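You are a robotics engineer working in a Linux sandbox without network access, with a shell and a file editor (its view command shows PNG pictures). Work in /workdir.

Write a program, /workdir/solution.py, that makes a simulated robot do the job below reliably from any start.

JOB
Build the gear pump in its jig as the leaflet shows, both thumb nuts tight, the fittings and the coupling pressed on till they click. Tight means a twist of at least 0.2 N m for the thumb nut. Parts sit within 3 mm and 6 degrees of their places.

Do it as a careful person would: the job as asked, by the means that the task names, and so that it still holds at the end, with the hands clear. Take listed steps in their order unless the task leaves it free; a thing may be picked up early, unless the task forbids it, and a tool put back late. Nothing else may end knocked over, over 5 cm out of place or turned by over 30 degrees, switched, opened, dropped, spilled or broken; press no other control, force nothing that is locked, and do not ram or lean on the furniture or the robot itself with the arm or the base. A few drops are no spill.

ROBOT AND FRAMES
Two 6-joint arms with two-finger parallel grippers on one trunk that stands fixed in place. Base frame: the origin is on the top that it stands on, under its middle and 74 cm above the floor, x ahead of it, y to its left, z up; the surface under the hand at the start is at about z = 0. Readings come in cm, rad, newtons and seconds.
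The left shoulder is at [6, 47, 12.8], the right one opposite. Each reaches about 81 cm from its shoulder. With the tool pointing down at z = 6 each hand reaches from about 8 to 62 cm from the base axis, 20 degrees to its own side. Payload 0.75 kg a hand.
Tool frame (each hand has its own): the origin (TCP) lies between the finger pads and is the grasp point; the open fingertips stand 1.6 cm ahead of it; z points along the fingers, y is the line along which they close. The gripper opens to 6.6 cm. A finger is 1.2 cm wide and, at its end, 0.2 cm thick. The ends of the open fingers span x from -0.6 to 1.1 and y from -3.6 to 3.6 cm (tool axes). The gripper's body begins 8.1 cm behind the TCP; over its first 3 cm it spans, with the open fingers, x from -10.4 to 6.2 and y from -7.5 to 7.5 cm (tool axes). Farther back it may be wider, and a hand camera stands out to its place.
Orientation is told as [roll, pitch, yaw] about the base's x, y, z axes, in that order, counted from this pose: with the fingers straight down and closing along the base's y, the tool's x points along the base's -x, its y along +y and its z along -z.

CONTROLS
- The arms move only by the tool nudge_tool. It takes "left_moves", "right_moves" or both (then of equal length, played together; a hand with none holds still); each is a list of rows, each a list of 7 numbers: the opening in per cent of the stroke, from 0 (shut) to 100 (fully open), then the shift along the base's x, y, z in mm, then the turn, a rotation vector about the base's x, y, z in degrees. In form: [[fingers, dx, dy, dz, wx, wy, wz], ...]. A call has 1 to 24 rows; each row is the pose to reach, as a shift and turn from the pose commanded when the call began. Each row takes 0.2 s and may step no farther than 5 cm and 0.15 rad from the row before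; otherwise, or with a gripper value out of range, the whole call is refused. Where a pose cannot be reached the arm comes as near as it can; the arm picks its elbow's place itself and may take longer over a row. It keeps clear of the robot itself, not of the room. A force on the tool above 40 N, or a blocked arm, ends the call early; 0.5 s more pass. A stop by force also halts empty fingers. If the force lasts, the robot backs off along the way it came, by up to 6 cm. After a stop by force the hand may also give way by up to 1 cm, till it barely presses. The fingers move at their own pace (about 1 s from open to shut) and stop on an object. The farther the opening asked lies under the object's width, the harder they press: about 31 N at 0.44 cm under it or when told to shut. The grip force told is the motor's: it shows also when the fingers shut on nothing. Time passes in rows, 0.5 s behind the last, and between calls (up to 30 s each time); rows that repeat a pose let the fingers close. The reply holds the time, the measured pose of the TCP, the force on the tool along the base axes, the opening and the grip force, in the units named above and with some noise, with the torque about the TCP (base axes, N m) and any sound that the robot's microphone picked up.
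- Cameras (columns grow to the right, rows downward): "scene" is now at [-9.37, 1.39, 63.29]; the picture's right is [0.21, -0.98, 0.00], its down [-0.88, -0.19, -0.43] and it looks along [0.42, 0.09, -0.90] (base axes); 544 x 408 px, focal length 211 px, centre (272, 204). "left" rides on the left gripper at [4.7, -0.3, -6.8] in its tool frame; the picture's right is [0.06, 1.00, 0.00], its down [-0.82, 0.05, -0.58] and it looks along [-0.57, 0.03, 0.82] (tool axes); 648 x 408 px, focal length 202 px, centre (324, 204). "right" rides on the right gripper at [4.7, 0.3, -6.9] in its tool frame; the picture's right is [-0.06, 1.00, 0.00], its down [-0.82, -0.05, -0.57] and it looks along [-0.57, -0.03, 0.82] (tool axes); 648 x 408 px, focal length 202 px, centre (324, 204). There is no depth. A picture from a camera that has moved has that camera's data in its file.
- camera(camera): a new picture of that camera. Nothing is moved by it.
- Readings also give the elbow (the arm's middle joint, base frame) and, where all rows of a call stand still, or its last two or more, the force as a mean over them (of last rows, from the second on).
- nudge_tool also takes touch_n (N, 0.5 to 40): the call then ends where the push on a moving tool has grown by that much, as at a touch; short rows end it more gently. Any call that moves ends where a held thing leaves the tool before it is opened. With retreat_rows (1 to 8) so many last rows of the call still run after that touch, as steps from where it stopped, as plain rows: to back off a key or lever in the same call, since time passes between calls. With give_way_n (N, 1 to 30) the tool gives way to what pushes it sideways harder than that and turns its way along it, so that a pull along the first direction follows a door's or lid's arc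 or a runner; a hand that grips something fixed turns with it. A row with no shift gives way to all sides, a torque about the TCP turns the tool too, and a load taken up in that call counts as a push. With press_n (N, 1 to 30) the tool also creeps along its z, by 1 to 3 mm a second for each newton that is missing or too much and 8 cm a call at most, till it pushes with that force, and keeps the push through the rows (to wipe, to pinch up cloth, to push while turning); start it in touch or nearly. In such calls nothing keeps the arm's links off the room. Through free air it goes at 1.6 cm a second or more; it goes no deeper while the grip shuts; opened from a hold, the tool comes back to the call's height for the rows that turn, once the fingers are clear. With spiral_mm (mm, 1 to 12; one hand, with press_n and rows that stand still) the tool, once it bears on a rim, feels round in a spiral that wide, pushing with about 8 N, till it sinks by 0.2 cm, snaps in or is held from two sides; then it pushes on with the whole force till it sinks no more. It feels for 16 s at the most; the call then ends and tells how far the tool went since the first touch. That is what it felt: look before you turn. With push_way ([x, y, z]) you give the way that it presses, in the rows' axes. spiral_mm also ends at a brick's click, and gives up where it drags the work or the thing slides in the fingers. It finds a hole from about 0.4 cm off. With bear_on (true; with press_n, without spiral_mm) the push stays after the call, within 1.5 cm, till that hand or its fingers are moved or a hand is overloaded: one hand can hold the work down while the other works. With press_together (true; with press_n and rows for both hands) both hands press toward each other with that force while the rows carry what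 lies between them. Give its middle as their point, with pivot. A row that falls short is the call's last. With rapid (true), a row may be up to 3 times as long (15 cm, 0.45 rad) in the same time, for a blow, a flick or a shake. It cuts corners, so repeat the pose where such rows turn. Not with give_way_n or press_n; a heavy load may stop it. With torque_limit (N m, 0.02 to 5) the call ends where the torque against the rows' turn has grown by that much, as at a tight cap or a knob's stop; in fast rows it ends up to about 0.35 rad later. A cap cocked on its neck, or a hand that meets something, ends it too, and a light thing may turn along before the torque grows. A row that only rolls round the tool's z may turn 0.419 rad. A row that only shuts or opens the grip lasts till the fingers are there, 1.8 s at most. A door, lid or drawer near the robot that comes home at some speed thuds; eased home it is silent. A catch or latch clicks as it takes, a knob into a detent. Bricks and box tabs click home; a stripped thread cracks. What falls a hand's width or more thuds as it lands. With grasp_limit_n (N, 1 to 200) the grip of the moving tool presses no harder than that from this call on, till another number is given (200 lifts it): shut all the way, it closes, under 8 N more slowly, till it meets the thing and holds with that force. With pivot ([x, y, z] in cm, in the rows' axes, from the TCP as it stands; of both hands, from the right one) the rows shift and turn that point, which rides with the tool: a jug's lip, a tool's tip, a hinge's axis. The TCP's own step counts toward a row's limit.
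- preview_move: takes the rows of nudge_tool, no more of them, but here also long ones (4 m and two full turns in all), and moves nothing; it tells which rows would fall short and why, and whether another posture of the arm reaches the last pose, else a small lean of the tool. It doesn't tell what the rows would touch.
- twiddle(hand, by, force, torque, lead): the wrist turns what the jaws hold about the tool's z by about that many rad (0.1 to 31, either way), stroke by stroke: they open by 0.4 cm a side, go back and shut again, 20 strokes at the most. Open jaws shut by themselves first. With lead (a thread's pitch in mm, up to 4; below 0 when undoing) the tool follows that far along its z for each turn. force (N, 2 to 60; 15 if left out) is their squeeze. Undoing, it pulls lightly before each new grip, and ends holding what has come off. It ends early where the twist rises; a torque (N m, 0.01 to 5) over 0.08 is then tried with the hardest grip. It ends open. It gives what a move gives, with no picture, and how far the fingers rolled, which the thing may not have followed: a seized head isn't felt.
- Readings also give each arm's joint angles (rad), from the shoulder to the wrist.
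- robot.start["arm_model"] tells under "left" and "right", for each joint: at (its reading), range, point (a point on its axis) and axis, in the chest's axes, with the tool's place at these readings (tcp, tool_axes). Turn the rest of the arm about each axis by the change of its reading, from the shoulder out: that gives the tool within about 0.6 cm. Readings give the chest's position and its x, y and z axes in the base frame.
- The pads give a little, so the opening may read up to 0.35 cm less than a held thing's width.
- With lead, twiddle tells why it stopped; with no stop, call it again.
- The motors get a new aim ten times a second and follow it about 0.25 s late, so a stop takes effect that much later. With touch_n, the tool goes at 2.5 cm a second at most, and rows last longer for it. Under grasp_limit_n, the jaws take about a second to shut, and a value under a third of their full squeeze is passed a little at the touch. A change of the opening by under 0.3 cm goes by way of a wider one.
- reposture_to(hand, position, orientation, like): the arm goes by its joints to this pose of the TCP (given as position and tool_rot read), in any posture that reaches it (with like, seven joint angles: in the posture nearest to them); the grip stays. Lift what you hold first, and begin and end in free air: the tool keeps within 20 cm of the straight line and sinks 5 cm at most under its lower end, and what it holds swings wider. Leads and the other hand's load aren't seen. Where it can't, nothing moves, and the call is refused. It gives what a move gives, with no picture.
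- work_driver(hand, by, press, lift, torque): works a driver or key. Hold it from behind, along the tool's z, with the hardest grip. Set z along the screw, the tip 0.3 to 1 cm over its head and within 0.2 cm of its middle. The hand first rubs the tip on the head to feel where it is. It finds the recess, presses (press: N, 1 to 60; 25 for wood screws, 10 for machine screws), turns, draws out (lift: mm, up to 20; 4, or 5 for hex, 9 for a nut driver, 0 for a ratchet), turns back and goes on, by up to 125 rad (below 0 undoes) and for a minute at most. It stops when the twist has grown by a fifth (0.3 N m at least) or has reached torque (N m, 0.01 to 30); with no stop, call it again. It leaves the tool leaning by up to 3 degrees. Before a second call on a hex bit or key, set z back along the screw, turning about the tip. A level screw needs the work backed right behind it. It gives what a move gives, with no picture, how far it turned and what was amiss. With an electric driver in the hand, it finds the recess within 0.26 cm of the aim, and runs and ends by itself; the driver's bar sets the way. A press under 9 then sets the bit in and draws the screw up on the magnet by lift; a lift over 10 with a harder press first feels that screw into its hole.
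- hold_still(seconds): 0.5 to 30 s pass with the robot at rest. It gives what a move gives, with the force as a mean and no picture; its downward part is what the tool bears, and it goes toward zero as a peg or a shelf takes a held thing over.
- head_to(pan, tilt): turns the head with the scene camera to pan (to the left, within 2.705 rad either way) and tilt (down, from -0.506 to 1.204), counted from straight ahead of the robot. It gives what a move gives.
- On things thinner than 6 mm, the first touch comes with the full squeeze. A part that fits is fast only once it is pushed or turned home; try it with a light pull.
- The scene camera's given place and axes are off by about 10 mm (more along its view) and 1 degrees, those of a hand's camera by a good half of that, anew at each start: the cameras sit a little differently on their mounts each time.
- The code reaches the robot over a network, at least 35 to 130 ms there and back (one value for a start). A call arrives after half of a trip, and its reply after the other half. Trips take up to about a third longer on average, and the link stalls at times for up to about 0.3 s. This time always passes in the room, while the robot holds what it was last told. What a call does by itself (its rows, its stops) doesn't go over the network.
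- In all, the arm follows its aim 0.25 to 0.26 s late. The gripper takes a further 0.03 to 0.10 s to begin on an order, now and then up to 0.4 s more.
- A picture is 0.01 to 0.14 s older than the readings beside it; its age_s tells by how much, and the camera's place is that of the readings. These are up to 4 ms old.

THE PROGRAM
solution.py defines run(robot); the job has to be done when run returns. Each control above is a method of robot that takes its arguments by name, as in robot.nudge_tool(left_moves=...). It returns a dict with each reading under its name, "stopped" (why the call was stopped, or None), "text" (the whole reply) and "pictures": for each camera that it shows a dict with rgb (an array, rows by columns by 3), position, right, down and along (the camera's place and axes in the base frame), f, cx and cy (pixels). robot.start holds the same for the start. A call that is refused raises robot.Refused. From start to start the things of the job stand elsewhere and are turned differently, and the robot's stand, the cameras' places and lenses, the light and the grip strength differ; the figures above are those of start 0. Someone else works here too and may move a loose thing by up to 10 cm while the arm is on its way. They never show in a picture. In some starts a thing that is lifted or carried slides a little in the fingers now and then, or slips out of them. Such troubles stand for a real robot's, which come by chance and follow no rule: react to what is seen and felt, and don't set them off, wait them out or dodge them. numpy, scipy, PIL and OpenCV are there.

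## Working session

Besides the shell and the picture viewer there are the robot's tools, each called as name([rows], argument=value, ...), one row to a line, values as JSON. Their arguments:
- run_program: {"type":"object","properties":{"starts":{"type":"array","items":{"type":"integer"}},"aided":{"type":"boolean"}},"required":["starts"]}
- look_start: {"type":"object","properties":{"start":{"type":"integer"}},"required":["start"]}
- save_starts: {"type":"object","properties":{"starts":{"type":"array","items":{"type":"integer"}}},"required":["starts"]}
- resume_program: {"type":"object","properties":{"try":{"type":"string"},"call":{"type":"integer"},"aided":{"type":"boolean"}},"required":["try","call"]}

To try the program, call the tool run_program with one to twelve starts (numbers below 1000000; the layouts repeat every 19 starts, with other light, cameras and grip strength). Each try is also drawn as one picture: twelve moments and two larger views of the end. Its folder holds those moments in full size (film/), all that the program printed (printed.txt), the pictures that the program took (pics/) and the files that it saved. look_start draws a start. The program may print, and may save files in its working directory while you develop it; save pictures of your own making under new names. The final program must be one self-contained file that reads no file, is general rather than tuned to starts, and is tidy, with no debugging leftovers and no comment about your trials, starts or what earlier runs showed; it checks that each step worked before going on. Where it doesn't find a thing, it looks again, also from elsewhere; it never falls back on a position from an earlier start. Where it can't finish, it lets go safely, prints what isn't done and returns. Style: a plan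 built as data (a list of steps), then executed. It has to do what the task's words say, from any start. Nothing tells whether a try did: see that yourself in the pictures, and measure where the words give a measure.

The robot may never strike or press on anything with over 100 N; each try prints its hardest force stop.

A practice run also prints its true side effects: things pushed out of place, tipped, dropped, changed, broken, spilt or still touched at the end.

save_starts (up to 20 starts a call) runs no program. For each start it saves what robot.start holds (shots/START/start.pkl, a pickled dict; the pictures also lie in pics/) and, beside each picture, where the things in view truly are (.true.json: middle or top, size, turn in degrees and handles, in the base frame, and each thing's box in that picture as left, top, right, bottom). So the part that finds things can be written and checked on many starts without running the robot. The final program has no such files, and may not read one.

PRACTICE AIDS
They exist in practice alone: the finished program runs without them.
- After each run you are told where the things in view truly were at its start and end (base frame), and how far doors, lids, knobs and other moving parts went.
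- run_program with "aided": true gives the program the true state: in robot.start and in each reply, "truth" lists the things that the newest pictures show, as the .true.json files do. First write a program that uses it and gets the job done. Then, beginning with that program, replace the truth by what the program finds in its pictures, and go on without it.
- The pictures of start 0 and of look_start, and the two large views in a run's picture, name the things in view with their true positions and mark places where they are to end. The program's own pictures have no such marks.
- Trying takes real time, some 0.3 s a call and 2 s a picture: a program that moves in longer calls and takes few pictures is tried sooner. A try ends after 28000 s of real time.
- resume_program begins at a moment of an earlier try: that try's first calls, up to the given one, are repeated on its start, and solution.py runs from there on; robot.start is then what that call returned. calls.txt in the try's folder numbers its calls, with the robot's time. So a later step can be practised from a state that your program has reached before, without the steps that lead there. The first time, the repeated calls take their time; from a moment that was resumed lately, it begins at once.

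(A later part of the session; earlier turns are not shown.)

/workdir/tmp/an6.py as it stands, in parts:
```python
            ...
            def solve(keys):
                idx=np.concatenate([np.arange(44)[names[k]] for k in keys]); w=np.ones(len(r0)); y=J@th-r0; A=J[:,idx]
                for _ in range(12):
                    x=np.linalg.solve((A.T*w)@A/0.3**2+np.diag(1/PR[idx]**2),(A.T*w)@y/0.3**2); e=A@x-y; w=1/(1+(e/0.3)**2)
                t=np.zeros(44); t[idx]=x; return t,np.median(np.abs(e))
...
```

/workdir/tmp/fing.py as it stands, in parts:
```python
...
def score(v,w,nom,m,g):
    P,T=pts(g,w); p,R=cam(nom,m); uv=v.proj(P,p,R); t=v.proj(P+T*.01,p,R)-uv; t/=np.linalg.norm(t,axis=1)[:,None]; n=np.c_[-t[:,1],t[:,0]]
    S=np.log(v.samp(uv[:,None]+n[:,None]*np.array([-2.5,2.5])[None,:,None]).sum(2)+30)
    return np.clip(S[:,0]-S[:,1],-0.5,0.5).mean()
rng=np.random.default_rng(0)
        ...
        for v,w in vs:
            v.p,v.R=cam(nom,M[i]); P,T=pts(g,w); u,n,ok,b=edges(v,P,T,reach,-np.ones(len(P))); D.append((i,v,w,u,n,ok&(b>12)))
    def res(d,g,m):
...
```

```bash
cd /workdir && sed -i 's/np.clip(S\[:,0\]-S\[:,1\]/np.clip(S[:,1]-S[:,0]/; s/reach,-np.ones(len(P))/reach,np.ones(len(P))/' tmp/fing.py && time python tmp/fing.py | tail -42
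```

```text
[(array([ 4.701, -0.285, -6.81 ]), array([0.049, 0.059, 0.017])), (array([ 4.689,  0.282, -6.78 ]), array([0.13 , 0.034, 0.135]))]
[[ 0.06  -0.817 -0.574]
 [ 0.998  0.049  0.034]
 [-0.    -0.575  0.818]] [[-0.06  -0.817 -0.574]
 [ 0.998 -0.049 -0.034]
 [-0.    -0.575  0.818]]
8 0.10420538687154104 [ 0.781  0.069  1.963 -0.13  -0.036  1.745  1.627  1.788 -1.501  0.325 -0.001]
6 0.09418744456450637 [ 0.794  0.054  1.964 -0.151 -0.02   1.773  1.566  1.857 -1.572  0.384 -0.   ]
4 0.0819814337231897 [ 0.795  0.052  1.962 -0.16  -0.015  1.791  1.572  1.836 -1.574  0.386 -0.001]
3 0.0772511149217589 [ 0.798  0.05   1.968 -0.162 -0.014  1.802  1.575  1.844 -1.572  0.386 -0.   ]
2 0.07575252130234433 [ 0.8    0.05   1.968 -0.162 -0.012  1.807  1.58   1.838 -1.568  0.385 -0.   ]
1.5 0.07442372930221887 [ 0.8    0.051  1.969 -0.163 -0.012  1.81   1.581  1.836 -1.568  0.385 -0.   ]
1.5 0.07448191297577958 [ 0.8    0.051  1.969 -0.163 -0.012  1.809  1.581  1.835 -1.568  0.385 -0.   ]
[-0.    -0.033  0.    -0.001 -0.    -0.002] [0.454 0.344 0.639 0.005 0.006 0.007]
[ 0.02   0.025  0.055 -0.002 -0.001 -0.002] [-0.02  -0.091 -0.055  0.001  0.001 -0.001]
5l [ 0.425  0.218 -0.441  0.002  0.    -0.006]
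5r [ 0.672 -0.049 -1.282  0.003 -0.01   0.003]
13l [ 0.315 -0.383 -0.594  0.    -0.002  0.001]
13r [-0.57   0.11   1.201  0.002  0.011 -0.004]
5l 6.6 0.07659137032112626 104
5l 2.59 0.1263327043855944 80
5l 4.6 0.06090266528156756 99
5l 6.6 0.08423730156960081 101
5r 6.6 0.06829897868259469 95
5r 2.6 0.13984406912115904 92
5r 4.56 0.2579755571931397 81
5r 6.61 0.10147580691706182 78
13l 6.6 0.12207464579773308 104
13l 2.62 0.1392224161913063 86
13l 4.63 0.12663832285397908 104
13l 6.62 0.07060205335291547 104
13r 6.6 0.09982621332036647 103
13r 2.6 0.08140330284808656 88
13r 4.61 0.10444760658902383 68
13r 6.63 0.16080172507853846 96
real	0m46.275s
user	0m46.726s
sys	0m0.559s
```

```bash
cd /workdir && cat runs/008_start7/solution.py | head -60; cut -c1-330 runs/008_start7/printed.txt | head -40
```

```text
import sys; sys.path.insert(0,'/workdir/dev')
from ex import *
from kin import Kin,J6,lg
np.set_printoptions(precision=1,suppress=True,linewidth=250)
def run(robot):
    x=X(robot); h='right'; K=Kin(robot.start,h)
    x.go('left',[25,35,25]); r=x.go(h,[28,-8,13],rot([0,0,0]))
    q0=K.ik(*x.cmd[h],np.array(r[h+'_joint angles'])[J6]); cur=[q0]
    def play(Q):
        p0,R0_=K.fk(cur[0]); rows=[]
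        for q in Q:
            p,R=K.fk(q); rows.append([100.]+[float(a) for a in np.r_[(p-p0)*10,np.degrees(lg(R@R0_.T))]])
        r=robot.nudge_tool(right_moves=rows); cur[0]=Q[-1]
        return K.ik(np.array(r[h+'_position']),rot(r[h+'_tool_rot']),Q[-1]),np.array(r[h+'_joint angles'])[J6],np.array(r[h+'_position'])
    F=np.array([3.5,22,7,4.5,5,5.5])*1e-3
    play([q0-3*F]); play([q0]); out=[]
    for k in range(30): out.append(play([q0+k*0.001])[1])
    print('all joints up by 1 mrad'); print(((np.array(out)-out[0])*1000).T.astype(int))
    q1=cur[0]; out=[]
    for k in range(30): out.append(play([q1-k*0.001*np.array([1,2,1,1,1,1])])[1])
    print('down'); print(((np.array(out)-out[0])*1000).T.astype(int))
    rng=np.random.default_rng(0)
    for amp,n,rep in ((1.6,8,1),(2.5,12,1),(1.6,6,2),(1.0,8,1)):
        E=[];P=[]
        for t in range(14):
            qt=q0+rng.normal(size=6)*0.01
            Q=[qt+F*amp*(1-k/n)*(-1)**k for k in range(n) for _ in range(rep)]+[qt]
            a,b,p=play(Q); E.append(a-qt); P.append(p-K.fk(qt)[0])
        print('dither',amp,n,rep,'mean',np.mean(E,0)*1000,'sd',np.std(E,0)*1000,'pos sd mm',np.std(P,0)*10)
    for lead in (2,4):
        E=[];P=[]
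        for t in range(14):
            qt=q0+rng.normal(size=6)*0.01
            Q=[qt-F*2-0.01]*2+[qt-(F*2+0.01)*(1-k/lead) for k in range(1,lead+1)]+[qt]
            a,b,p=play(Q); E.append(a-qt); P.append(p-K.fk(qt)[0])
        print('oneway',lead,'mean',np.mean(E,0)*1000,'sd',np.std(E,0)*1000,'pos sd mm',np.std(P,0)*10)
    for t in range(6):
        r=robot.hold_still(seconds=1); print(r['t'],r[h+'_position'],r[h+'_joint angles'])
all joints up by 1 mrad
[[ 0  0  0  2  2  2  2  4  6  7  7  9 11 13 13 16 18 18 18 18 20 21 21 21 21 23 25 27 27 30]
 [ 0  2  2  2  5  5  5  7  9  9  9 12 12 12 12 14 14 17 17 17 17 19 24 24 24 24 24 27 27 27]
 [ 0  0  2  3  3  3  9  9  9  9 10 12 12 14 14 14 16 16 16 17 21 21 21 21 23 23 26 26 26 28]
 [ 0  0  0  0  6  6  6  6  6  6  8  8  8  8  8  8  8 15 15 15 15 15 22 22 22 24 24 22 22 22]
 [ 0  1  3  3  8  8  8 14 14 14 12 14 14 14 19 19 19 22 22 22 24 24 30 30 30 30 28 34 34 32]
 [ 0  0  0  2  2  2  2  4  4  6  6  7  9  9 11 13 14 14 14 14 14 16 20 20 20 20 21 23 23 25]]
down
[[  0   0   0   0   0  -2  -2  -4  -6  -6  -6  -8 -10 -10 -10 -14 -14 -14 -16 -16 -18 -20 -20 -20 -20 -24 -24 -24 -26 -26]
 [  0   0   2   2   2   2   2   2   2   2   2   2   2   2   2   2   0   0  -1  -3  -3  -6  -8  -8 -10 -15 -15 -15 -15 -22]
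 [  0   0   0   0  -2  -2  -2  -4  -6  -6  -6  -6  -6  -6  -6 -10 -10 -12 -14 -14 -14 -16 -16 -18 -22 -22 -22 -24 -28 -28]
 [  0   0   0   0   0   0   0  -4   0  -2  -2  -2  -2  -7  -7  -7 -12 -12 -12 -12 -12 -12 -12 -18 -18 -19 -19 -23 -23 -23]
 [  0   0   2   2   3   3   2   2  -2  -4  -4  -4  -4 -10 -10 -10 -10 -10 -17 -17 -15 -18 -18 -18 -15 -22 -22 -20 -20 -24]
 [  0   0   0   0   0  -2  -4  -4  -9  -9  -9  -9 -11 -11 -11 -12 -14 -14 -14 -14 -18 -18 -18 -18 -18 -19 -19 -21 -21 -21]]
dither 1.6 8 1 mean [ 2.   2.8  7.6 -3.4 -1.9  1.8] sd [0.9 5.5 3.3 1.3 1.5 1.3] pos sd mm [0.5 0.9 2.3]
Traceback (most recent call last):
  File "solution.py", line 28, in run
    a,b,p=play(Q); E.append(a-qt); P.append(p-K.fk(qt)[0])
          ~~~~^^^
  File "solution.py", line 13, in play
    r=robot.nudge_tool(right_moves=rows); cur[0]=Q[-1]
Refused: row 2 steps farther than a row can; nothing moved
```

```bash
mkdir -p /workdir/dev/src && cd /workdir/dev/src && cat > a_geometry.py <<'E'
"""Build the gear pump in its jig.

Lengths are in cm and angles in rad; a pose is a 4x4 matrix. The job is the list PLAN at the
end of this file. Both arms are first calibrated by looking at their own fingers and at the jig;
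each part is then found, picked, measured in the hand, fitted and checked with the hand camera.
"""
from dataclasses import dataclass, field

import cv2
import numpy as np
from scipy.spatial import ConvexHull
from scipy.spatial.transform import Rotation

X, Y, Z = np.eye(3)
DOWN = np.diag([-1.0, 1.0, -1.0, 1.0])


class Trouble(Exception):
    """Something did not go as it should."""


# ---------------------------------------------------------------- poses

def pose(shift=(0, 0, 0), turn=(0, 0, 0)):
    shift, turn = np.broadcast_arrays(np.asarray(shift, float), np.asarray(turn, float))
    T = np.zeros(shift.shape[:-1] + (4, 4))
    T[..., :3, :3] = Rotation.from_rotvec(np.array(turn.reshape(-1, 3))).as_matrix().reshape(turn.shape + (3,))
    T[..., :3, 3] = shift
    T[..., 3, 3] = 1
    return T


def about(axis, angle):
    return pose(turn=np.multiply.outer(angle, axis))


def along(axis, length):
    return pose(np.multiply.outer(length, axis))


def inv(T):
    return np.linalg.inv(T)


def origin(T):
    return T[..., :3, 3]


def carry(T, points):
    """Points (n, 3) of the frame or frames T, in the frame that T is given in."""
    return points @ np.swapaxes(T[..., :3, :3], -1, -2) + T[..., None, :3, 3]


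def moved(T, change):
    """T shifted by change[:3] and turned about its own origin by change[3:], in outer axes."""
    change = np.asarray(change, float)
    result = pose(turn=change[..., 3:]) @ T
    result[..., :3, 3] = origin(T) + change[..., :3]
    return result


def gap(A, B):
    """The change that takes A to B."""
    turn = B[..., :3, :3] @ np.swapaxes(A[..., :3, :3], -1, -2)
    turn = Rotation.from_matrix(turn.reshape(-1, 3, 3)).as_rotvec().reshape(turn.shape[:-1])
    return np.concatenate([origin(B) - origin(A), turn], -1)


def norm(v):
    return np.linalg.norm(v, axis=-1)


def unit(v):
    return v / np.maximum(norm(v), 1e-9)[..., None]


def heading(T):
    return np.arctan2(T[1, 0], T[0, 0])


def tilt(T):
    return np.arccos(np.clip(T[..., 2, 2], -1, 1))


def wrapped(angle, period=2 * np.pi):
    return (angle + period / 2) % period - period / 2


def circle(radius, z=0.0, centre=(0, 0), count=16):
    a = (np.arange(count) + 0.5) * 2 * np.pi / count
    return np.c_[centre[0] + radius * np.cos(a), centre[1] + radius * np.sin(a), np.full(count, z)]


def lattice(*axes):
    return np.stack(np.meshgrid(*axes, indexing="ij"), -1).reshape(-1, len(axes)).astype(float)


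# ---------------------------------------------------------------- shapes

class Solid:
    """A convex body, as the planes that bound it."""

    def __init__(self, corners):
        corners = np.asarray(corners, float)
        planes = np.unique(ConvexHull(corners).equations.round(6), axis=0)
        self.normals, self.offsets = planes[:, :3], planes[:, 3]

    def distance(self, points):
        return (points @ self.normals.T + self.offsets).max(-1)

    def hides(self, points, eye, margin):
        """Which of the points cannot be seen from eye for this body, grown by margin."""
        start = points @ self.normals.T + self.offsets - margin
        rate = (eye - points) @ self.normals.T
        cut = -start / np.where(np.abs(rate) < 1e-9, 1e-9, rate)
        enter = np.where(rate <= -1e-9, cut, 0).max(1)
        leave = np.where(rate > -1e-9, cut, 1).min(1)
        return np.maximum(enter, 0) < np.minimum(leave, 1)


class Shape:
    """What a thing looks like (edges) and what room it takes (solids), in its own frame.

    An edge's side is +1 where the thing is lighter than what lies beyond the edge, -1 where it
    is darker and 0 where that is not known.
    """

    def __init__(self, spacing=0.2):
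        self.spacing = spacing
        self.edges = np.zeros((0, 7))
        self.walls = []
        self.solids = []

    def line(self, a, b, side=0, trim=0.0):
        a, b = np.array(a, float), np.array(b, float)
        way, length = unit(b - a), norm(b - a) - 2 * trim
        count = max(1, round(length / self.spacing))
        points = a + np.outer(trim + (np.arange(count) + 0.5) * length / count, way)
        self.edges = np.r_[self.edges, np.c_[points, np.tile([*way, side], (count, 1))]]
        return self

    def ring(self, radius, z, centre=(0, 0), side=0, keep=None):
        points = circle(radius, z, centre, max(12, round(2 * np.pi * radius / self.spacing)))
        ways = np.cross(Z, unit(points - [*centre, z]))
        edges = np.c_[points, ways, np.full(len(points), side)]
        self.edges = np.r_[self.edges, edges if keep is None else edges[keep(points)]]
        return self

    def frame(self, half_x, half_y, z, side=0, trim=0.5):
        corners = [(half_x, -half_y, z), (half_x, half_y, z), (-half_x, half_y, z), (-half_x, -half_y, z)]
        for a, b in zip(corners, corners[1:] + corners[:1]):
            self.line(a, b, side, trim)
        return self

    def box(self, half_x, half_y, low, high):
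        self.solids.append(Solid(lattice((-half_x, half_x), (-half_y, half_y), (low, high))))
        return self

    def drum(self, radius, low, high, centre=(0, 0), side=0, wall=True):
        self.solids.append(Solid(np.r_[circle(radius, low, centre), circle(radius, high, centre)]))
        if wall:
            self.walls.append((np.array([*centre, 0.0]), radius, low, high, side))
        return self

    def outline(self, eye):
        """Points, directions and sides of the edges that face eye."""
        edges = [self.edges]
        for centre, radius, low, high, side in self.walls:
            toward = (eye - centre) * [1, 1, 0]
            if norm(toward) > 1.5 * radius:
                heights = np.arange(low + 0.15, high - 0.1, self.spacing)
                for sign in (1, -1):
                    out = about(Z, sign * np.arccos(radius / norm(toward)))[:3, :3] @ unit(toward)
                    points = centre + radius * out + np.outer(heights, Z)
                    edges.append(np.c_[points, np.tile([0, 0, sign, side], (len(points), 1))])
        edges = np.concatenate(edges)
        for solid in self.solids:
            edges = edges[~solid.hides(edges[:, :3], eye, -0.02)]
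        return edges[:, :3], edges[:, 3:6], edges[:, 6]

    def distance(self, points):
        return np.min([solid.distance(points) for solid in self.solids], 0)


def fingers(opening):
    """Both fingers in the tool frame: the edges at their tips and what they hide."""
    shape = Shape(0.15)
    for sign in (1, -1):
        def placed(points):
            return (np.array(points) + [0, opening / 2, 0]) * [1, sign, 1]
        front, tip, heel, back = placed(FINGER_EDGE)
        for a, b, trim in ((front, tip, 0.35), (tip, heel, 0.22), (heel, back, 0.25)):
            shape.line(*(a, b)[::-sign], side=-1, trim=trim)
        shape.solids += [Solid(placed(FINGER_BLADE)), Solid(placed(FINGER_ROOT))]
    return shape


FINGER_EDGE = [(1.58, 1.835, -2), (0.8, 0.05, 1.97), (-0.16, -0.01, 1.81), (-1.57, 0.385, -2)]
FINGER_BLADE = FINGER_EDGE + [(2.3, 0.75, -5.5), (2.25, 3.3, -5.5), (-2.9, 0.75, -5.5), (-2.9, 3.1, -5.5)]
FINGER_ROOT = [(1.8, 0.55, -2.9), (1.8, 2.3, -2.9), (3.3, 0.6, -4), (3.3, 2.9, -4), (3.8, 0.8, -5.2), (3.8, 3.3, -5.2),
               (3, 0.8, -9), (3, 3.3, -9), (-2.9, 0.75, -5.5), (-2.9, 3.3, -5.5), (-2.9, 0.8, -9), (-2.9, 3.3, -9)]
E
cat > b_vision.py <<'E'


# ---------------------------------------------------------------- pictures

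def camera_pose(picture):
    u, _, vt = np.linalg.svd(np.array([picture["right"], picture["down"], picture["along"]], float).T)
    T = pose(picture["position"])
    T[:3, :3] = u @ vt
    return T


class View:
    """A picture, the camera's pose, and the (shape, pose) pairs that may be in the way."""

    def __init__(self, picture, camera, blockers=()):
        self.rgb = np.asarray(picture["rgb"])
        self.image = cv2.GaussianBlur(self.rgb.astype(np.float32), (0, 0), 0.7)
        self.focal = picture["f"]
        self.centre = np.array([picture["cx"], picture["cy"]]) - 0.5
        self.camera = camera
        self.blockers = list(blockers)

    def project(self, points):
        local = (points - origin(self.camera)) @ self.camera[:3, :3]
        return local[..., :2] / np.maximum(local[..., 2:], 0.1) * self.focal + self.centre

    def inside(self, pixels, border=4):
        return ((pixels > border) & (pixels < np.array(self.image.shape[1::-1]) - 1 - border)).all(-1)

    def sees(self, points, others=()):
        clear = self.inside(self.project(points))
        for shape, T in [*self.blockers, *others]:
            back = inv(T)
            local, eye = carry(back, points), origin(back @ self.camera)
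            for solid in shape.solids:
                clear &= ~solid.hides(local, eye, 0.04)
        return clear

    def read(self, image, pixels):
        """The image's nearest values at any array of pixels; 0 outside of it."""
        column, row = np.moveaxis(np.rint(pixels).astype(int), -1, 0)
        height, width = image.shape[:2]
        return image[row.clip(0, height - 1), column.clip(0, width - 1)] * self.inside(pixels, 0)

    def match(self, shape, T, reach, others=()):
        """For each edge point in sight: the point, the nearest edge in the picture, its normal and strength."""
        points, ways, sides = shape.outline(origin(inv(T) @ self.camera))
        clear = self.sees(carry(T, points), others)
        points, ways, sides = points[clear], ways[clear], sides[clear]
        if not len(points):
            return points, np.zeros((0, 2)), np.zeros((0, 2)), np.zeros(0)
        pixels = self.project(carry(T, points))
        tangents = unit(self.project(carry(T, points + 0.01 * ways)) - pixels)
        normals = np.c_[-tangents[:, 1], tangents[:, 0]]
        steps = np.arange(-reach - 1, reach + 1.01, 0.5)
        grid = (pixels[:, None] + normals[:, None] * steps[:, None]).astype(np.float32)
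        profile = cv2.remap(self.image, grid[..., 0], grid[..., 1], cv2.INTER_CUBIC, borderMode=cv2.BORDER_REPLICATE)
        change = profile[:, 2:] - profile[:, :-2]
        slope = norm(change) * (change.sum(2) * sides[:, None] <= 0)
        middle, steps = slope[:, 1:-1], steps[2:-2]
        peaks = middle * (middle >= slope[:, :-2]) * (middle >= slope[:, 2:])
        rows, best = np.arange(len(points)), np.argmax(np.sqrt(peaks) * np.exp(-0.5 * (steps / reach) ** 2), 1)
        a, b, c = (slope[rows, best + k] for k in range(3))
        offsets = steps[best] + 0.5 * np.clip(0.5 * (a - c) / np.minimum(a - 2 * b + c, -1e-6), -1, 1)
        offsets += GLARE * change[rows, best + 1].sum(1) / np.maximum(b * 3 ** 0.5, 1e-6)
        return points, pixels + normals * offsets[:, None], normals, peaks[rows, best]


GLARE = 0.15        # pixels by which a light face seems to reach beyond its edge
FAINT = 5.0         # the weakest change of colour per pixel that counts as an edge


@dataclass
class Fit:
    pose: np.ndarray
    information: np.ndarray     # what the edges alone tell of the pose
    support: float              # the share of the edges in sight that were found in place
    count: int                  # how many edge points were in sight


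def spread(shift, turn, axes=np.eye(4)):
    """The covariance of a pose, from standard deviations along and about the given axes."""
    R = np.kron(np.eye(2), axes[:3, :3])
    return R @ np.diag(np.r_[np.broadcast_to(shift, 3), np.broadcast_to(turn, 3)] ** 2) @ R.T


def fit(views, shape, expected, covariance, start=None, reaches=(4, 3, 2, 1.5), others=()):
    """The pose near the expected one at which the shape's edges lie on those in the pictures."""
    T, prior = expected if start is None else start, inv(covariance)
    for reach in reaches:
        matches = [view.match(shape, T, reach, others) for view in views]
        strength = np.concatenate([match[3] for match in matches])
        for scale in (reach / 2, reach / 3, reach / 4):
            misses, slopes = [], []
            for view, (points, pixels, normals, _) in zip(views, matches):
                world = carry(T, points)
                local = carry(inv(view.camera), world)
                depth = np.maximum(local[:, 2:], 0.1)
                pull = np.c_[normals, -(normals * local[:, :2] / depth).sum(1)] * view.focal / depth
                pull = pull @ view.camera[:3, :3].T
                misses.append(((pixels - view.project(world)) * normals).sum(1))
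                slopes.append(np.c_[pull, np.cross(world - origin(T), pull)])
            misses, slopes = np.concatenate(misses), np.concatenate(slopes)
            weights = (strength > FAINT) * np.minimum(strength / 20, 1) / (1 + (misses / scale) ** 2) / 0.6 ** 2
            information = (slopes.T * weights) @ slopes
            T = moved(T, np.linalg.solve(information + prior, (slopes.T * weights) @ misses + prior @ gap(T, expected)))
    found = (strength > FAINT) & (np.abs(misses) < 0.7)
    return Fit(T, information, found.sum() / max(len(found), 1), len(found))


def climb(score, expected, covariance, rounds=5, count=400):
    """The pose that scores best, by ever narrower sampling round the expected one."""
    random, root = np.random.default_rng(0), np.linalg.cholesky(covariance)
    best = np.zeros((1, 6))
    for level in range(rounds):
        draws = np.r_[best, best[random.integers(len(best), size=count)] + random.normal(size=(count, 6)) * 0.55 ** level]
        scores = score(moved(expected, draws @ root.T)) - 0.002 * (draws ** 2).sum(1)
        best = draws[np.argsort(-scores)[:8]]
    return moved(expected, root @ best[0])


def contrast(view, shape, T, width):
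    """A score for poses near T: how far the edges with a known side show it, that many pixels out."""
    points, ways, sides = shape.outline(origin(inv(T) @ view.camera))
    chosen = np.flatnonzero(view.sees(carry(T, points)) & (sides != 0))
    chosen = chosen[::max(1, len(chosen) // 120)]
    points, ways, sides = points[chosen], ways[chosen], sides[chosen]
    light = cv2.GaussianBlur(np.log(view.image.sum(2) + 30), (0, 0), width / 2)

    def score(poses):
        pixels = view.project(carry(poses, points))
        tangents = unit(view.project(carry(poses, points + 0.01 * ways)) - pixels)
        out = np.stack([-tangents[..., 1], tangents[..., 0]], -1) * width
        steps = (view.read(light, pixels - out) - view.read(light, pixels + out)) * view.inside(pixels, width + 1)
        return np.clip(steps * sides, -0.5, 0.5).sum(-1) / max(len(points), 1)
    return score
E
cat > d_arm.py <<'E'


# ---------------------------------------------------------------- an arm

JOINT_LOW = np.array([-2.9, -1.2, 0.5, -2.0, 0.35, -2.95])
JOINT_HIGH = np.array([2.9, 1.35, 2.75, 2.0, 2.14, 2.95])
FRICTION = np.array([3, 16, 5, 4, 4, 4]) * 1e-3     # how far a joint's aim leads it before it moves
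ERROR_SPREAD = np.r_[[0.04] * 6, [0.25] * 3, [0.01] * 3, [0.08] * 3, [0.006] * 3]
STROKE = 6.6


class Arm:
    """One arm with its gripper and camera.

    Joint values are: heading, upper arm, elbow, forearm roll, wrist pitch, tool roll, as read.
    `errors` (joint zeros, shoulder pose, tool pose) turn these into the true pose of the tool.
    """

    def __init__(self, robot, side):
        self.robot, self.side = robot, side
        model = robot.start["arm_model"][side]
        points = np.array(model["point"] + [model["tcp"]])[[1, 3, 5, 7]]
        self.shoulder = points[0] + robot.start["chest position"]
        self.links = norm(np.diff(points, axis=0))
        self.errors = np.zeros(18)
        self.take(robot.start)
        self.aim, self.slack, self.grip = self.joints.copy(), np.zeros(6), 100.0
        self.lens = robot.start["pictures"][side]
        self.told_mount = inv(self.chain(self.joints)) @ camera_pose(self.lens)
        self.mount = self.told_mount

    def chain(self, q):
        a, b, c, d, e, f = np.moveaxis(q, -1, 0)
        upper, fore, hand = (along(Z, length) for length in self.links)
        return (pose(self.shoulder) @ about(Z, a) @ about(Y, b) @ upper @ about(Y, c) @ fore
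                @ about(Z, d) @ about(Y, e) @ about(Z, f) @ hand)

    def unchain(self, T):
        upper, fore, hand = self.links
        wrist = origin(T) - hand * T[..., :3, 2] - self.shoulder
        a = np.arctan2(wrist[..., 1], wrist[..., 0])
        c = np.arccos(np.clip((norm(wrist) ** 2 - upper ** 2 - fore ** 2) / (2 * upper * fore), -1, 1))
        b = np.arctan2(norm(wrist[..., :2]), wrist[..., 2]) - np.arctan2(fore * np.sin(c), upper + fore * np.cos(c))
        M = about(Y, -b - c) @ about(Z, -a) @ T
        return np.stack([a, b, c, np.arctan2(M[..., 1, 2], M[..., 0, 2]), tilt(M), np.arctan2(M[..., 2, 1], -M[..., 2, 0])], -1)

    def footing(self, errors):
        return pose(self.shoulder + errors[6:9], errors[9:12]) @ pose(-self.shoulder)

    def tool_at(self, q, errors=None):
        errors = self.errors if errors is None else errors
        return self.footing(errors) @ self.chain(q + errors[:6]) @ pose(errors[12:15], errors[15:])

    def joints_for(self, T):
        errors = self.errors
        return self.unchain(inv(self.footing(errors)) @ T @ inv(pose(errors[12:15], errors[15:]))) - errors[:6]

    def room(self, q):
        """How far the joints stay from their limits; below 0 where the arm cannot go."""
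        room = np.minimum(q - JOINT_LOW, JOINT_HIGH - q).min(-1)
        return np.minimum(room, q[..., 2] + self.errors[2] - 0.4)

    @property
    def tool(self):
        return self.tool_at(self.joints)

    def take(self, reply):
        T = pose(reply[self.side + "_position"])
        T[:3, :3] = Rotation.from_euler("xyz", reply[self.side + "_tool_rot"]).as_matrix()
        self.joints = self.unchain(T @ DOWN)
        self.opening = reply[self.side + "_gripper_width"]
        self.reply = reply
        return reply

    def send(self, rows, **options):
        rows = [[float(self.grip), *(10 * row[:3]).tolist(), *np.degrees(row[3:]).tolist()] for row in rows]
        return self.take(self.robot.nudge_tool(**{self.side + "_moves": rows}, **options))

    def follow(self, path, **options):
        """Go through these joint values, leading each joint by its friction. False if cut short."""
        before, lead = self.joints, self.aim - self.joints - self.slack
        aims, slack, mark = [self.aim], self.slack, self.joints
        for q in path:
            going = np.abs(q - mark) > 0.0008
            slack, mark = np.where(going, FRICTION * np.sign(q - mark), slack), np.where(going, q, mark)
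            step = gap(self.chain(aims[-1]), self.chain(q + lead + slack))
            count = int(max(norm(step[:3]) / 4.6, norm(step[3:]) / 0.14)) + 1
            aims += list(np.linspace(aims[-1], q + lead + slack, count + 1)[1:])
        aims = np.array(aims)
        for first in range(0, len(aims) - 1, 24):
            poses = self.chain(aims[first:first + 25])
            reply = self.send(gap(poses[0], poses[1:]), **options)
            if reply["stopped"] or any("out of reach" in key for key in reply):
                self.aim, self.slack = self.joints + lead, np.zeros(6)
                return False
        self.aim, self.slack = aims[-1], slack
        return True

    def swing(self, *goals):
        """Go by the joints through these values, easing into the last."""
        path, start = [], self.joints
        for goal in goals:
            poses = self.chain(np.linspace(start, goal, 9))
            steps = gap(poses[:-1], poses[1:])
            count = int(8 * max(norm(steps[:, :3]).max() / 4.2, norm(steps[:, 3:]).max() / 0.13)) + 1
            path += list(np.linspace(start, goal, count + 1)[1:])
            start = goal
        last = path[-2] if len(path) > 1 else self.joints
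        return self.follow(path[:-1] + [last + share * (start - last) for share in (0.65, 0.9, 1)])

    def line(self, goal, pace=1.5, **options):
        """Go straight to this true pose, by at most pace per row."""
        start = self.tool
        change = gap(start, goal)
        count = int(max(norm(change[:3]) / pace, norm(change[3:]) / 0.1)) + 1
        shares = np.r_[np.arange(1, count), count - 0.3, count] / count
        return self.follow(self.joints_for(moved(start, np.outer(shares, change))), **options)

    def settle(self, goal, point=(0, 0, 0), within=0.05, height=0.1, turn=0.012, tries=6):
        """Trim the joints till a point of the tool is where the goal has it. Returns its miss."""
        spot, scale = pose(point), 1 / np.array([within, within, height, turn, turn, turn])
        choices = lattice(*[(0, 1)] * 6)[1:]
        for attempt in range(tries + 1):
            here = self.tool @ spot
            miss = gap(here, goal @ spot)
            if attempt == tries or max(norm(miss[:2]) / within, *np.abs(miss * scale)[2:]) < 1:
                return miss
            slopes = (gap(here, self.tool_at(self.joints + 1e-4 * np.eye(6)) @ spot) / 1e-4 * scale).T
            steps = np.linalg.pinv(slopes * choices[:, None]) @ (miss * scale)
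            doubt = choices * (0.001 + 0.4 * np.abs(FRICTION * np.sign(steps) - self.slack))
            cost = ((steps @ slopes.T - miss * scale) ** 2).sum(1) + doubt ** 2 @ (slopes ** 2).sum(0)
            step = steps[np.argmin(cost)]
            self.follow([self.joints + 0.7 * step, self.joints + step])

    def set_opening(self, width, **options):
        self.grip = float(np.clip(100 * width / STROKE, 0, 100))
        return self.send(np.zeros((2, 6)), **options)

    def look(self):
        picture = self.robot.camera(camera=self.side)["pictures"][self.side]
        self.joints = self.unchain(camera_pose(picture) @ inv(self.told_mount))
        view = View(picture, self.tool @ self.mount, [(fingers(self.opening), self.tool)])
        view.joints = self.joints
        return view

    def find_mount(self, pictures):
        """Learn where the camera truly sits from pictures of the open fingers."""
        views, shape = [View(picture, self.told_mount) for picture in pictures], fingers(STROKE)
        shape.solids, covariance = [], spread((0.45, 0.4, 0.6), 0.007)
        scores = [contrast(view, shape, pose(), 2.5) for view in views]
        start = climb(lambda poses: np.mean([score(poses) for score in scores], 0), pose(), covariance)
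        found = fit(views, shape, pose(), covariance, start, (6, 4, 3, 2, 1.5))
        self.mount = inv(found.pose) @ self.told_mount
        return found.support > 0.6
E
cd /workdir && cat > dev/build.py <<'E'
import glob
src=''.join(open(f).read() for f in sorted(glob.glob('/workdir/dev/src/*.py')))
open('/workdir/dev/pump.py','w').write(src)
E
python dev/build.py && cat > tmp/t1.py <<'E'
import sys,pickle,time; sys.path.insert(0,'dev')
from pump import *
np.set_printoptions(precision=3,suppress=True,linewidth=200)
g,M=pickle.load(open('tmp/fing.pkl','rb'))
class R: pass
ims=[]
for s in range(19):
    r=R(); r.start=pickle.load(open(f'shots/{s}/start.pkl','rb'))
    for i,h in enumerate(('left','right')):
        a=Arm(r,h); t=time.time(); ok=a.find_mount([r.start['pictures'][h]])
        print(s,h[0],ok,origin(a.told_mount),gap(a.told_mount,a.mount)-M[2*s+i],round(time.time()-t,2), a.joints if s==0 else '',a.links if s==0 else '')
        if s in(5,13):
            v=View(r.start['pictures'][h],a.mount,[(fingers(6.6),pose())])
            px=lattice(np.arange(648),np.arange(408)); P=carry(a.mount,np.c_[(px-v.centre)/v.focal,np.ones(len(px))]*30)
            m=v.sees(P).reshape(648,408).T; im=v.rgb[:,:,::-1].copy(); im[~m,2]+=60; ims.append(im)
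cv2.imwrite('tmp/a.png',np.vstack([np.hstack(ims[:2]),np.hstack(ims[2:])]))
E
python tmp/t1.py
```

```text
0 l False [ 4.645 -0.277 -6.821] [-0.962 -1.139  0.036 -0.005  0.013 -0.016] 0.16 [-0.708  0.331  1.218 -0.002  1.606 -0.707] [30.593 29.998 19.972]
0 r False [ 4.718  0.282 -6.82 ] [-0.657 -1.32   0.025 -0.01   0.     0.01 ] 0.22 [ 0.94   0.671  0.714 -0.     1.77   0.94 ] [30.594 29.996 19.972]
1 l False [ 4.684 -0.343 -6.818] [-1.635  0.143  0.117  0.013  0.01   0.002] 0.2  
1 r False [ 4.682  0.334 -6.811] [-0.615 -1.255 -0.827  0.002 -0.003 -0.002] 0.18  
2 l False [ 4.658 -0.339 -6.791] [-0.39   0.845 -1.377 -0.001  0.002 -0.003] 0.19  
2 r False [ 4.702  0.328 -6.851] [-0.363 -1.042 -1.603 -0.002  0.002 -0.003] 0.17  
3 l False [ 4.691 -0.215 -6.839] [-0.8   -0.608 -0.406  0.009  0.003  0.004] 0.15  
3 r False [ 4.718  0.263 -6.831] [-0.641 -0.812 -0.125 -0.001 -0.008  0.001] 0.19  
4 l False [ 4.701 -0.361 -6.832] [ 1.82   0.021 -0.14   0.005 -0.013  0.001] 0.16  
4 r False [ 4.688  0.298 -6.85 ] [-1.066 -0.976  0.762 -0.011 -0.002  0.001] 0.16  
5 l False [ 4.711 -0.319 -6.819] [-0.876 -1.047  0.767 -0.002 -0.     0.007] 0.16  
5 r False [ 4.54   0.272 -6.633] [-1.885  0.206  1.357 -0.004  0.014 -0.001] 0.16  
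6 l False [ 4.708 -0.339 -6.801] [-0.86  -0.496 -0.713  0.005 -0.001 -0.   ] 0.18  
6 r False [ 4.687  0.302 -6.811] [-0.686  1.104 -1.229 -0.004 -0.003  0.001] 0.17  
7 l False [ 4.657 -0.215 -6.79 ] [ 0.9   -0.103  2.045  0.008  0.012 -0.003] 0.15  
7 r False [ 5.01   0.297 -6.609] [ 0.3    0.93   2.308  0.008  0.006 -0.018] 0.17  
8 l False [ 4.791 -0.256 -6.809] [-1.311  0.132  0.627  0.001 -0.006  0.028] 0.19  
8 r False [ 4.691  0.233 -6.841] [-0.361 -1.281 -0.681  0.004 -0.004 -0.005] 0.15  
9 l False [ 4.628 -0.308 -6.841] [-0.63   0.45   0.142 -0.005 -0.005 -0.002] 0.15  
9 r False [ 4.715  0.321 -6.822] [ 1.698 -0.032 -0.031 -0.002 -0.006  0.006] 0.16  
10 l False [ 4.708 -0.379 -6.801] [-0.812 -1.074 -0.032 -0.     0.001  0.009] 0.16  
10 r False [ 4.667  0.312 -6.821] [-0.73  -0.692 -0.537  0.004 -0.004 -0.   ] 0.13  
11 l False [ 4.778 -0.302 -6.78 ] [-0.533  0.416  0.396 -0.004 -0.003  0.   ] 0.16  
11 r False [ 4.262  0.226 -6.28 ] [-0.747  0.495  1.232  0.01   0.004  0.025] 0.19  
12 l False [ 4.719 -0.366 -6.81 ] [ 1.799 -0.061 -0.198 -0.004 -0.005  0.007] 0.17  
12 r False [ 4.667  0.297 -6.801] [ 0.484  1.407 -1.646  0.001 -0.005  0.002] 0.16  
13 l False [ 4.614 -0.243 -6.838] [-1.947 -0.077  1.147 -0.002  0.017  0.005] 0.17  
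13 r False [ 4.746  0.319 -6.843] [ 1.851  0.398 -1.141 -0.002 -0.01   0.005] 0.19  
14 l False [ 4.787 -0.298 -6.8  ] [ 0.164  1.004 -0.08   0.006  0.002 -0.004] 0.15  
14 r False [ 4.678  0.248 -6.841] [-1.589 -0.117  0.304 -0.002  0.003 -0.008] 0.16  
15 l False [ 4.744 -0.222 -6.799] [-0.021 -1.027 -1.229 -0.004 -0.004 -0.001] 0.15  
15 r False [ 4.704  0.232 -6.839] [ 1.643  0.297  0.182  0.003 -0.003  0.01 ] 0.19  
16 l False [ 4.681 -0.229 -6.8  ] [-0.696 -1.157 -0.499  0.008  0.006 -0.004] 0.2  
16 r False [ 4.737  0.247 -6.84 ] [ 0.04   1.675  0.346 -0.014  0.001  0.008] 0.15  
17 l False [ 4.721 -0.208 -6.801] [-0.311 -0.646 -0.417  0.013  0.01   0.004] 0.17  
17 r False [ 4.723  0.251 -6.828] [-1.609  0.271  0.036  0.     0.001  0.011] 0.16  
18 l False [ 4.684 -0.192 -6.798] [ 1.939 -0.588 -0.645  0.006  0.005  0.001] 0.17  
18 r False [ 4.754  0.298 -6.839] [-0.358 -0.56  -0.446 -0.002  0.002 -0.004] 0.15  
```

View /workdir/tmp/a.png

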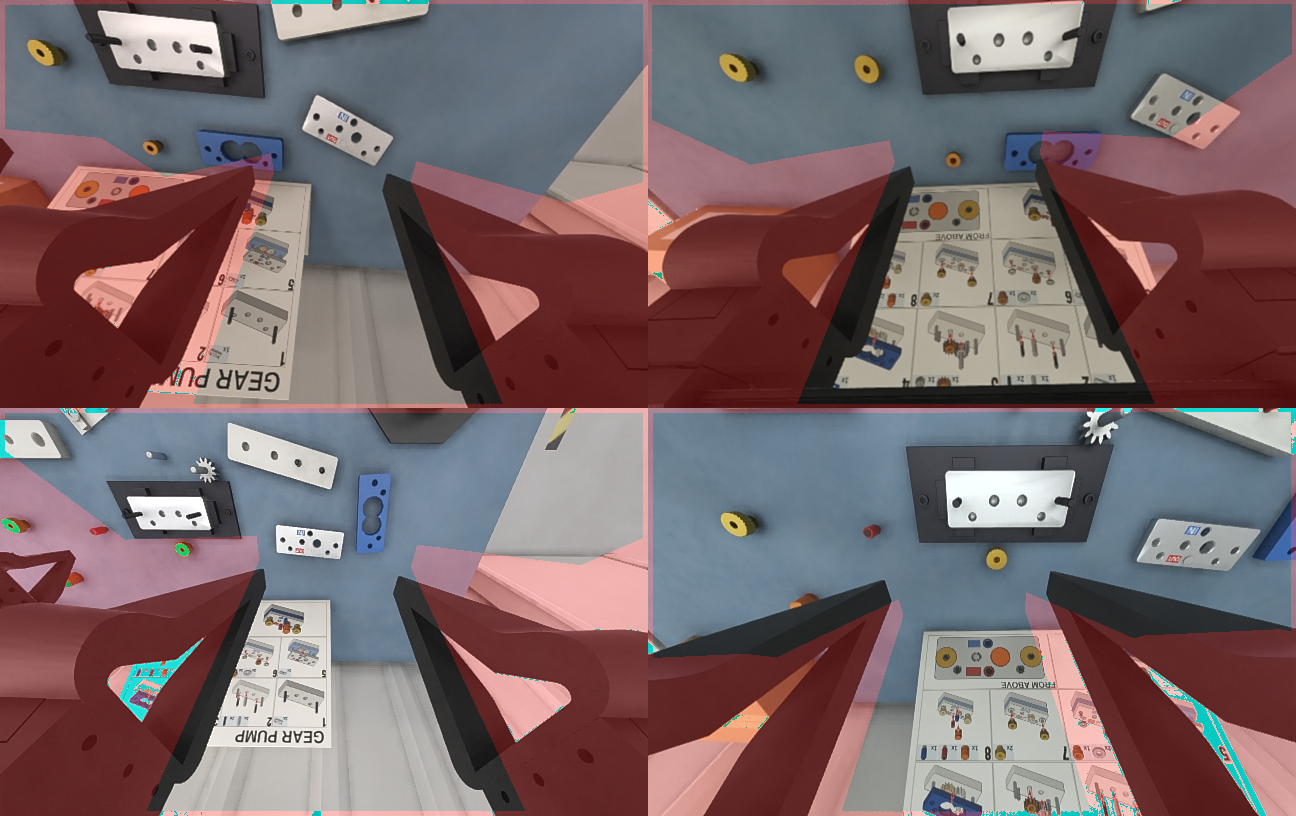

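```bash
cd /workdir && sed -i 's/(a, b)\[::-sign\]/(a, b)[::sign]/' dev/src/a_geometry.py && sed -i 's/im\[~m,2\]+=60/im[~m,2]=np.minimum(im[~m,2],195)+60/' tmp/t1.py && python dev/build.py && python tmp/t1.py | cut -c1-90 | awk 'NR%2==0 || /False/' ; python - <<'E'
import sys,pickle,time; sys.path.insert(0,'/workdir/dev')
from pump import *
np.set_printoptions(precision=3,suppress=True,linewidth=200)
class R: pass
for s in(5,13):
    r=R(); r.start=pickle.load(open(f'/workdir/runs/007_start{s}/poses.pkl','rb'))[0]
    L=pickle.load(open(f'/workdir/runs/007_start{s}/log.pkl','rb'))
    for h in('left','right'):
        a=Arm(r,h); print(s,h,'start',origin(a.told_mount))
        for x in L:
            if x['tag']=='grip' and x['cam']==h:
                a.take(x['read']); print('    ',gap(a.told_mount,inv(a.chain(a.joints))@camera_pose(x['pictures'][h])))
E
```

```text
0 r True [ 4.718  0.282 -6.82 ] [ 0.01  -0.023 -0.058 -0.002  0.    -0.001] 0.16 [ 0.94   
1 r True [ 4.682  0.334 -6.811] [ 0.009 -0.002 -0.034 -0.    -0.    -0.   ] 0.17  
2 r True [ 4.702  0.328 -6.851] [ 0.004 -0.014 -0.032 -0.001  0.    -0.001] 0.16  
3 r True [ 4.718  0.263 -6.831] [ 0.007  0.008 -0.03   0.    -0.     0.001] 0.17  
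4 r True [ 4.688  0.298 -6.85 ] [ 0.012 -0.034 -0.044 -0.003 -0.    -0.002] 0.17  
5 r True [ 4.54   0.272 -6.633] [-0.022 -0.022 -0.058 -0.001  0.004 -0.002] 0.16  
6 r True [ 4.687  0.302 -6.811] [ 0.008 -0.028 -0.041 -0.003 -0.    -0.001] 0.21  
7 r True [ 5.01   0.297 -6.609] [-1.433  0.963  2.686  0.005  0.012 -0.005] 0.15  
8 r True [ 4.691  0.233 -6.841] [ 0.003  0.017 -0.036  0.002  0.     0.001] 0.3  
9 r True [ 4.715  0.321 -6.822] [ 0.002  0.004 -0.036  0.001  0.     0.   ] 0.19  
10 r True [ 4.667  0.312 -6.821] [ 0.006  0.012 -0.029  0.001 -0.     0.001] 0.18  
11 r True [ 4.262  0.226 -6.28 ] [ 0.331  0.522 -1.068  0.008  0.001  0.026] 0.18  
12 r True [ 4.667  0.297 -6.801] [ 0.01  -0.003 -0.028 -0.    -0.001 -0.   ] 0.17  
13 r True [ 4.746  0.319 -6.843] [-0.002  0.008 -0.014  0.001 -0.     0.   ] 0.19  
14 r True [ 4.678  0.248 -6.841] [ 0.001 -0.006 -0.043 -0.     0.001 -0.   ] 0.19  
15 r True [ 4.704  0.232 -6.839] [ 0.003  0.016 -0.032  0.001  0.     0.001] 0.18  
16 r True [ 4.737  0.247 -6.84 ] [ 0.007 -0.026 -0.035 -0.002 -0.    -0.001] 0.16  
17 r True [ 4.723  0.251 -6.828] [ 0.005  0.023 -0.038  0.002  0.     0.001] 0.15  
18 r True [ 4.754  0.298 -6.839] [ 0.007 -0.02  -0.046 -0.001  0.001 -0.001] 0.16  
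5 left start [ 4.711 -0.319 -6.819]
     [-0.077  0.025  0.017 -0.     0.001 -0.002]
     [-0.077  0.034  0.027 -0.     0.    -0.   ]
     [-0.081  0.034  0.018 -0.     0.002 -0.001]
     [-0.081  0.034  0.008  0.     0.002 -0.001]
     [-0.081  0.034  0.018  0.     0.002 -0.001]
5 right start [ 4.54   0.272 -6.633]
     [ 0.037 -0.038  0.008  0.002  0.001  0.   ]
     [0.023 0.001 0.008 0.003 0.    0.001]
     [ 0.004 -0.048 -0.017  0.003  0.     0.001]
     [ 0.01  -0.048 -0.009  0.002  0.     0.   ]
     [ 0.004 -0.035 -0.016  0.004  0.001  0.001]
13 left start [ 4.614 -0.243 -6.838]
     [ 0.114  0.06   0.033  0.001 -0.001 -0.001]
     [ 0.114  0.06   0.033  0.001 -0.001 -0.001]
     [ 0.104  0.056  0.033 -0.001 -0.    -0.001]
     [ 0.114  0.056  0.033 -0.001 -0.001 -0.002]
     [ 0.114  0.056  0.033 -0.001 -0.001 -0.002]
13 right start [ 4.746  0.319 -6.843]
     [-0.029 -0.015  0.031  0.002 -0.001 -0.   ]
     [-0.028 -0.029  0.027  0.001 -0.001 -0.   ]
     [-0.036 -0.029  0.033  0.    -0.001 -0.001]
     [-0.043 -0.038  0.025  0.    -0.    -0.001]
     [-0.036 -0.029  0.033  0.    -0.    -0.001]
```

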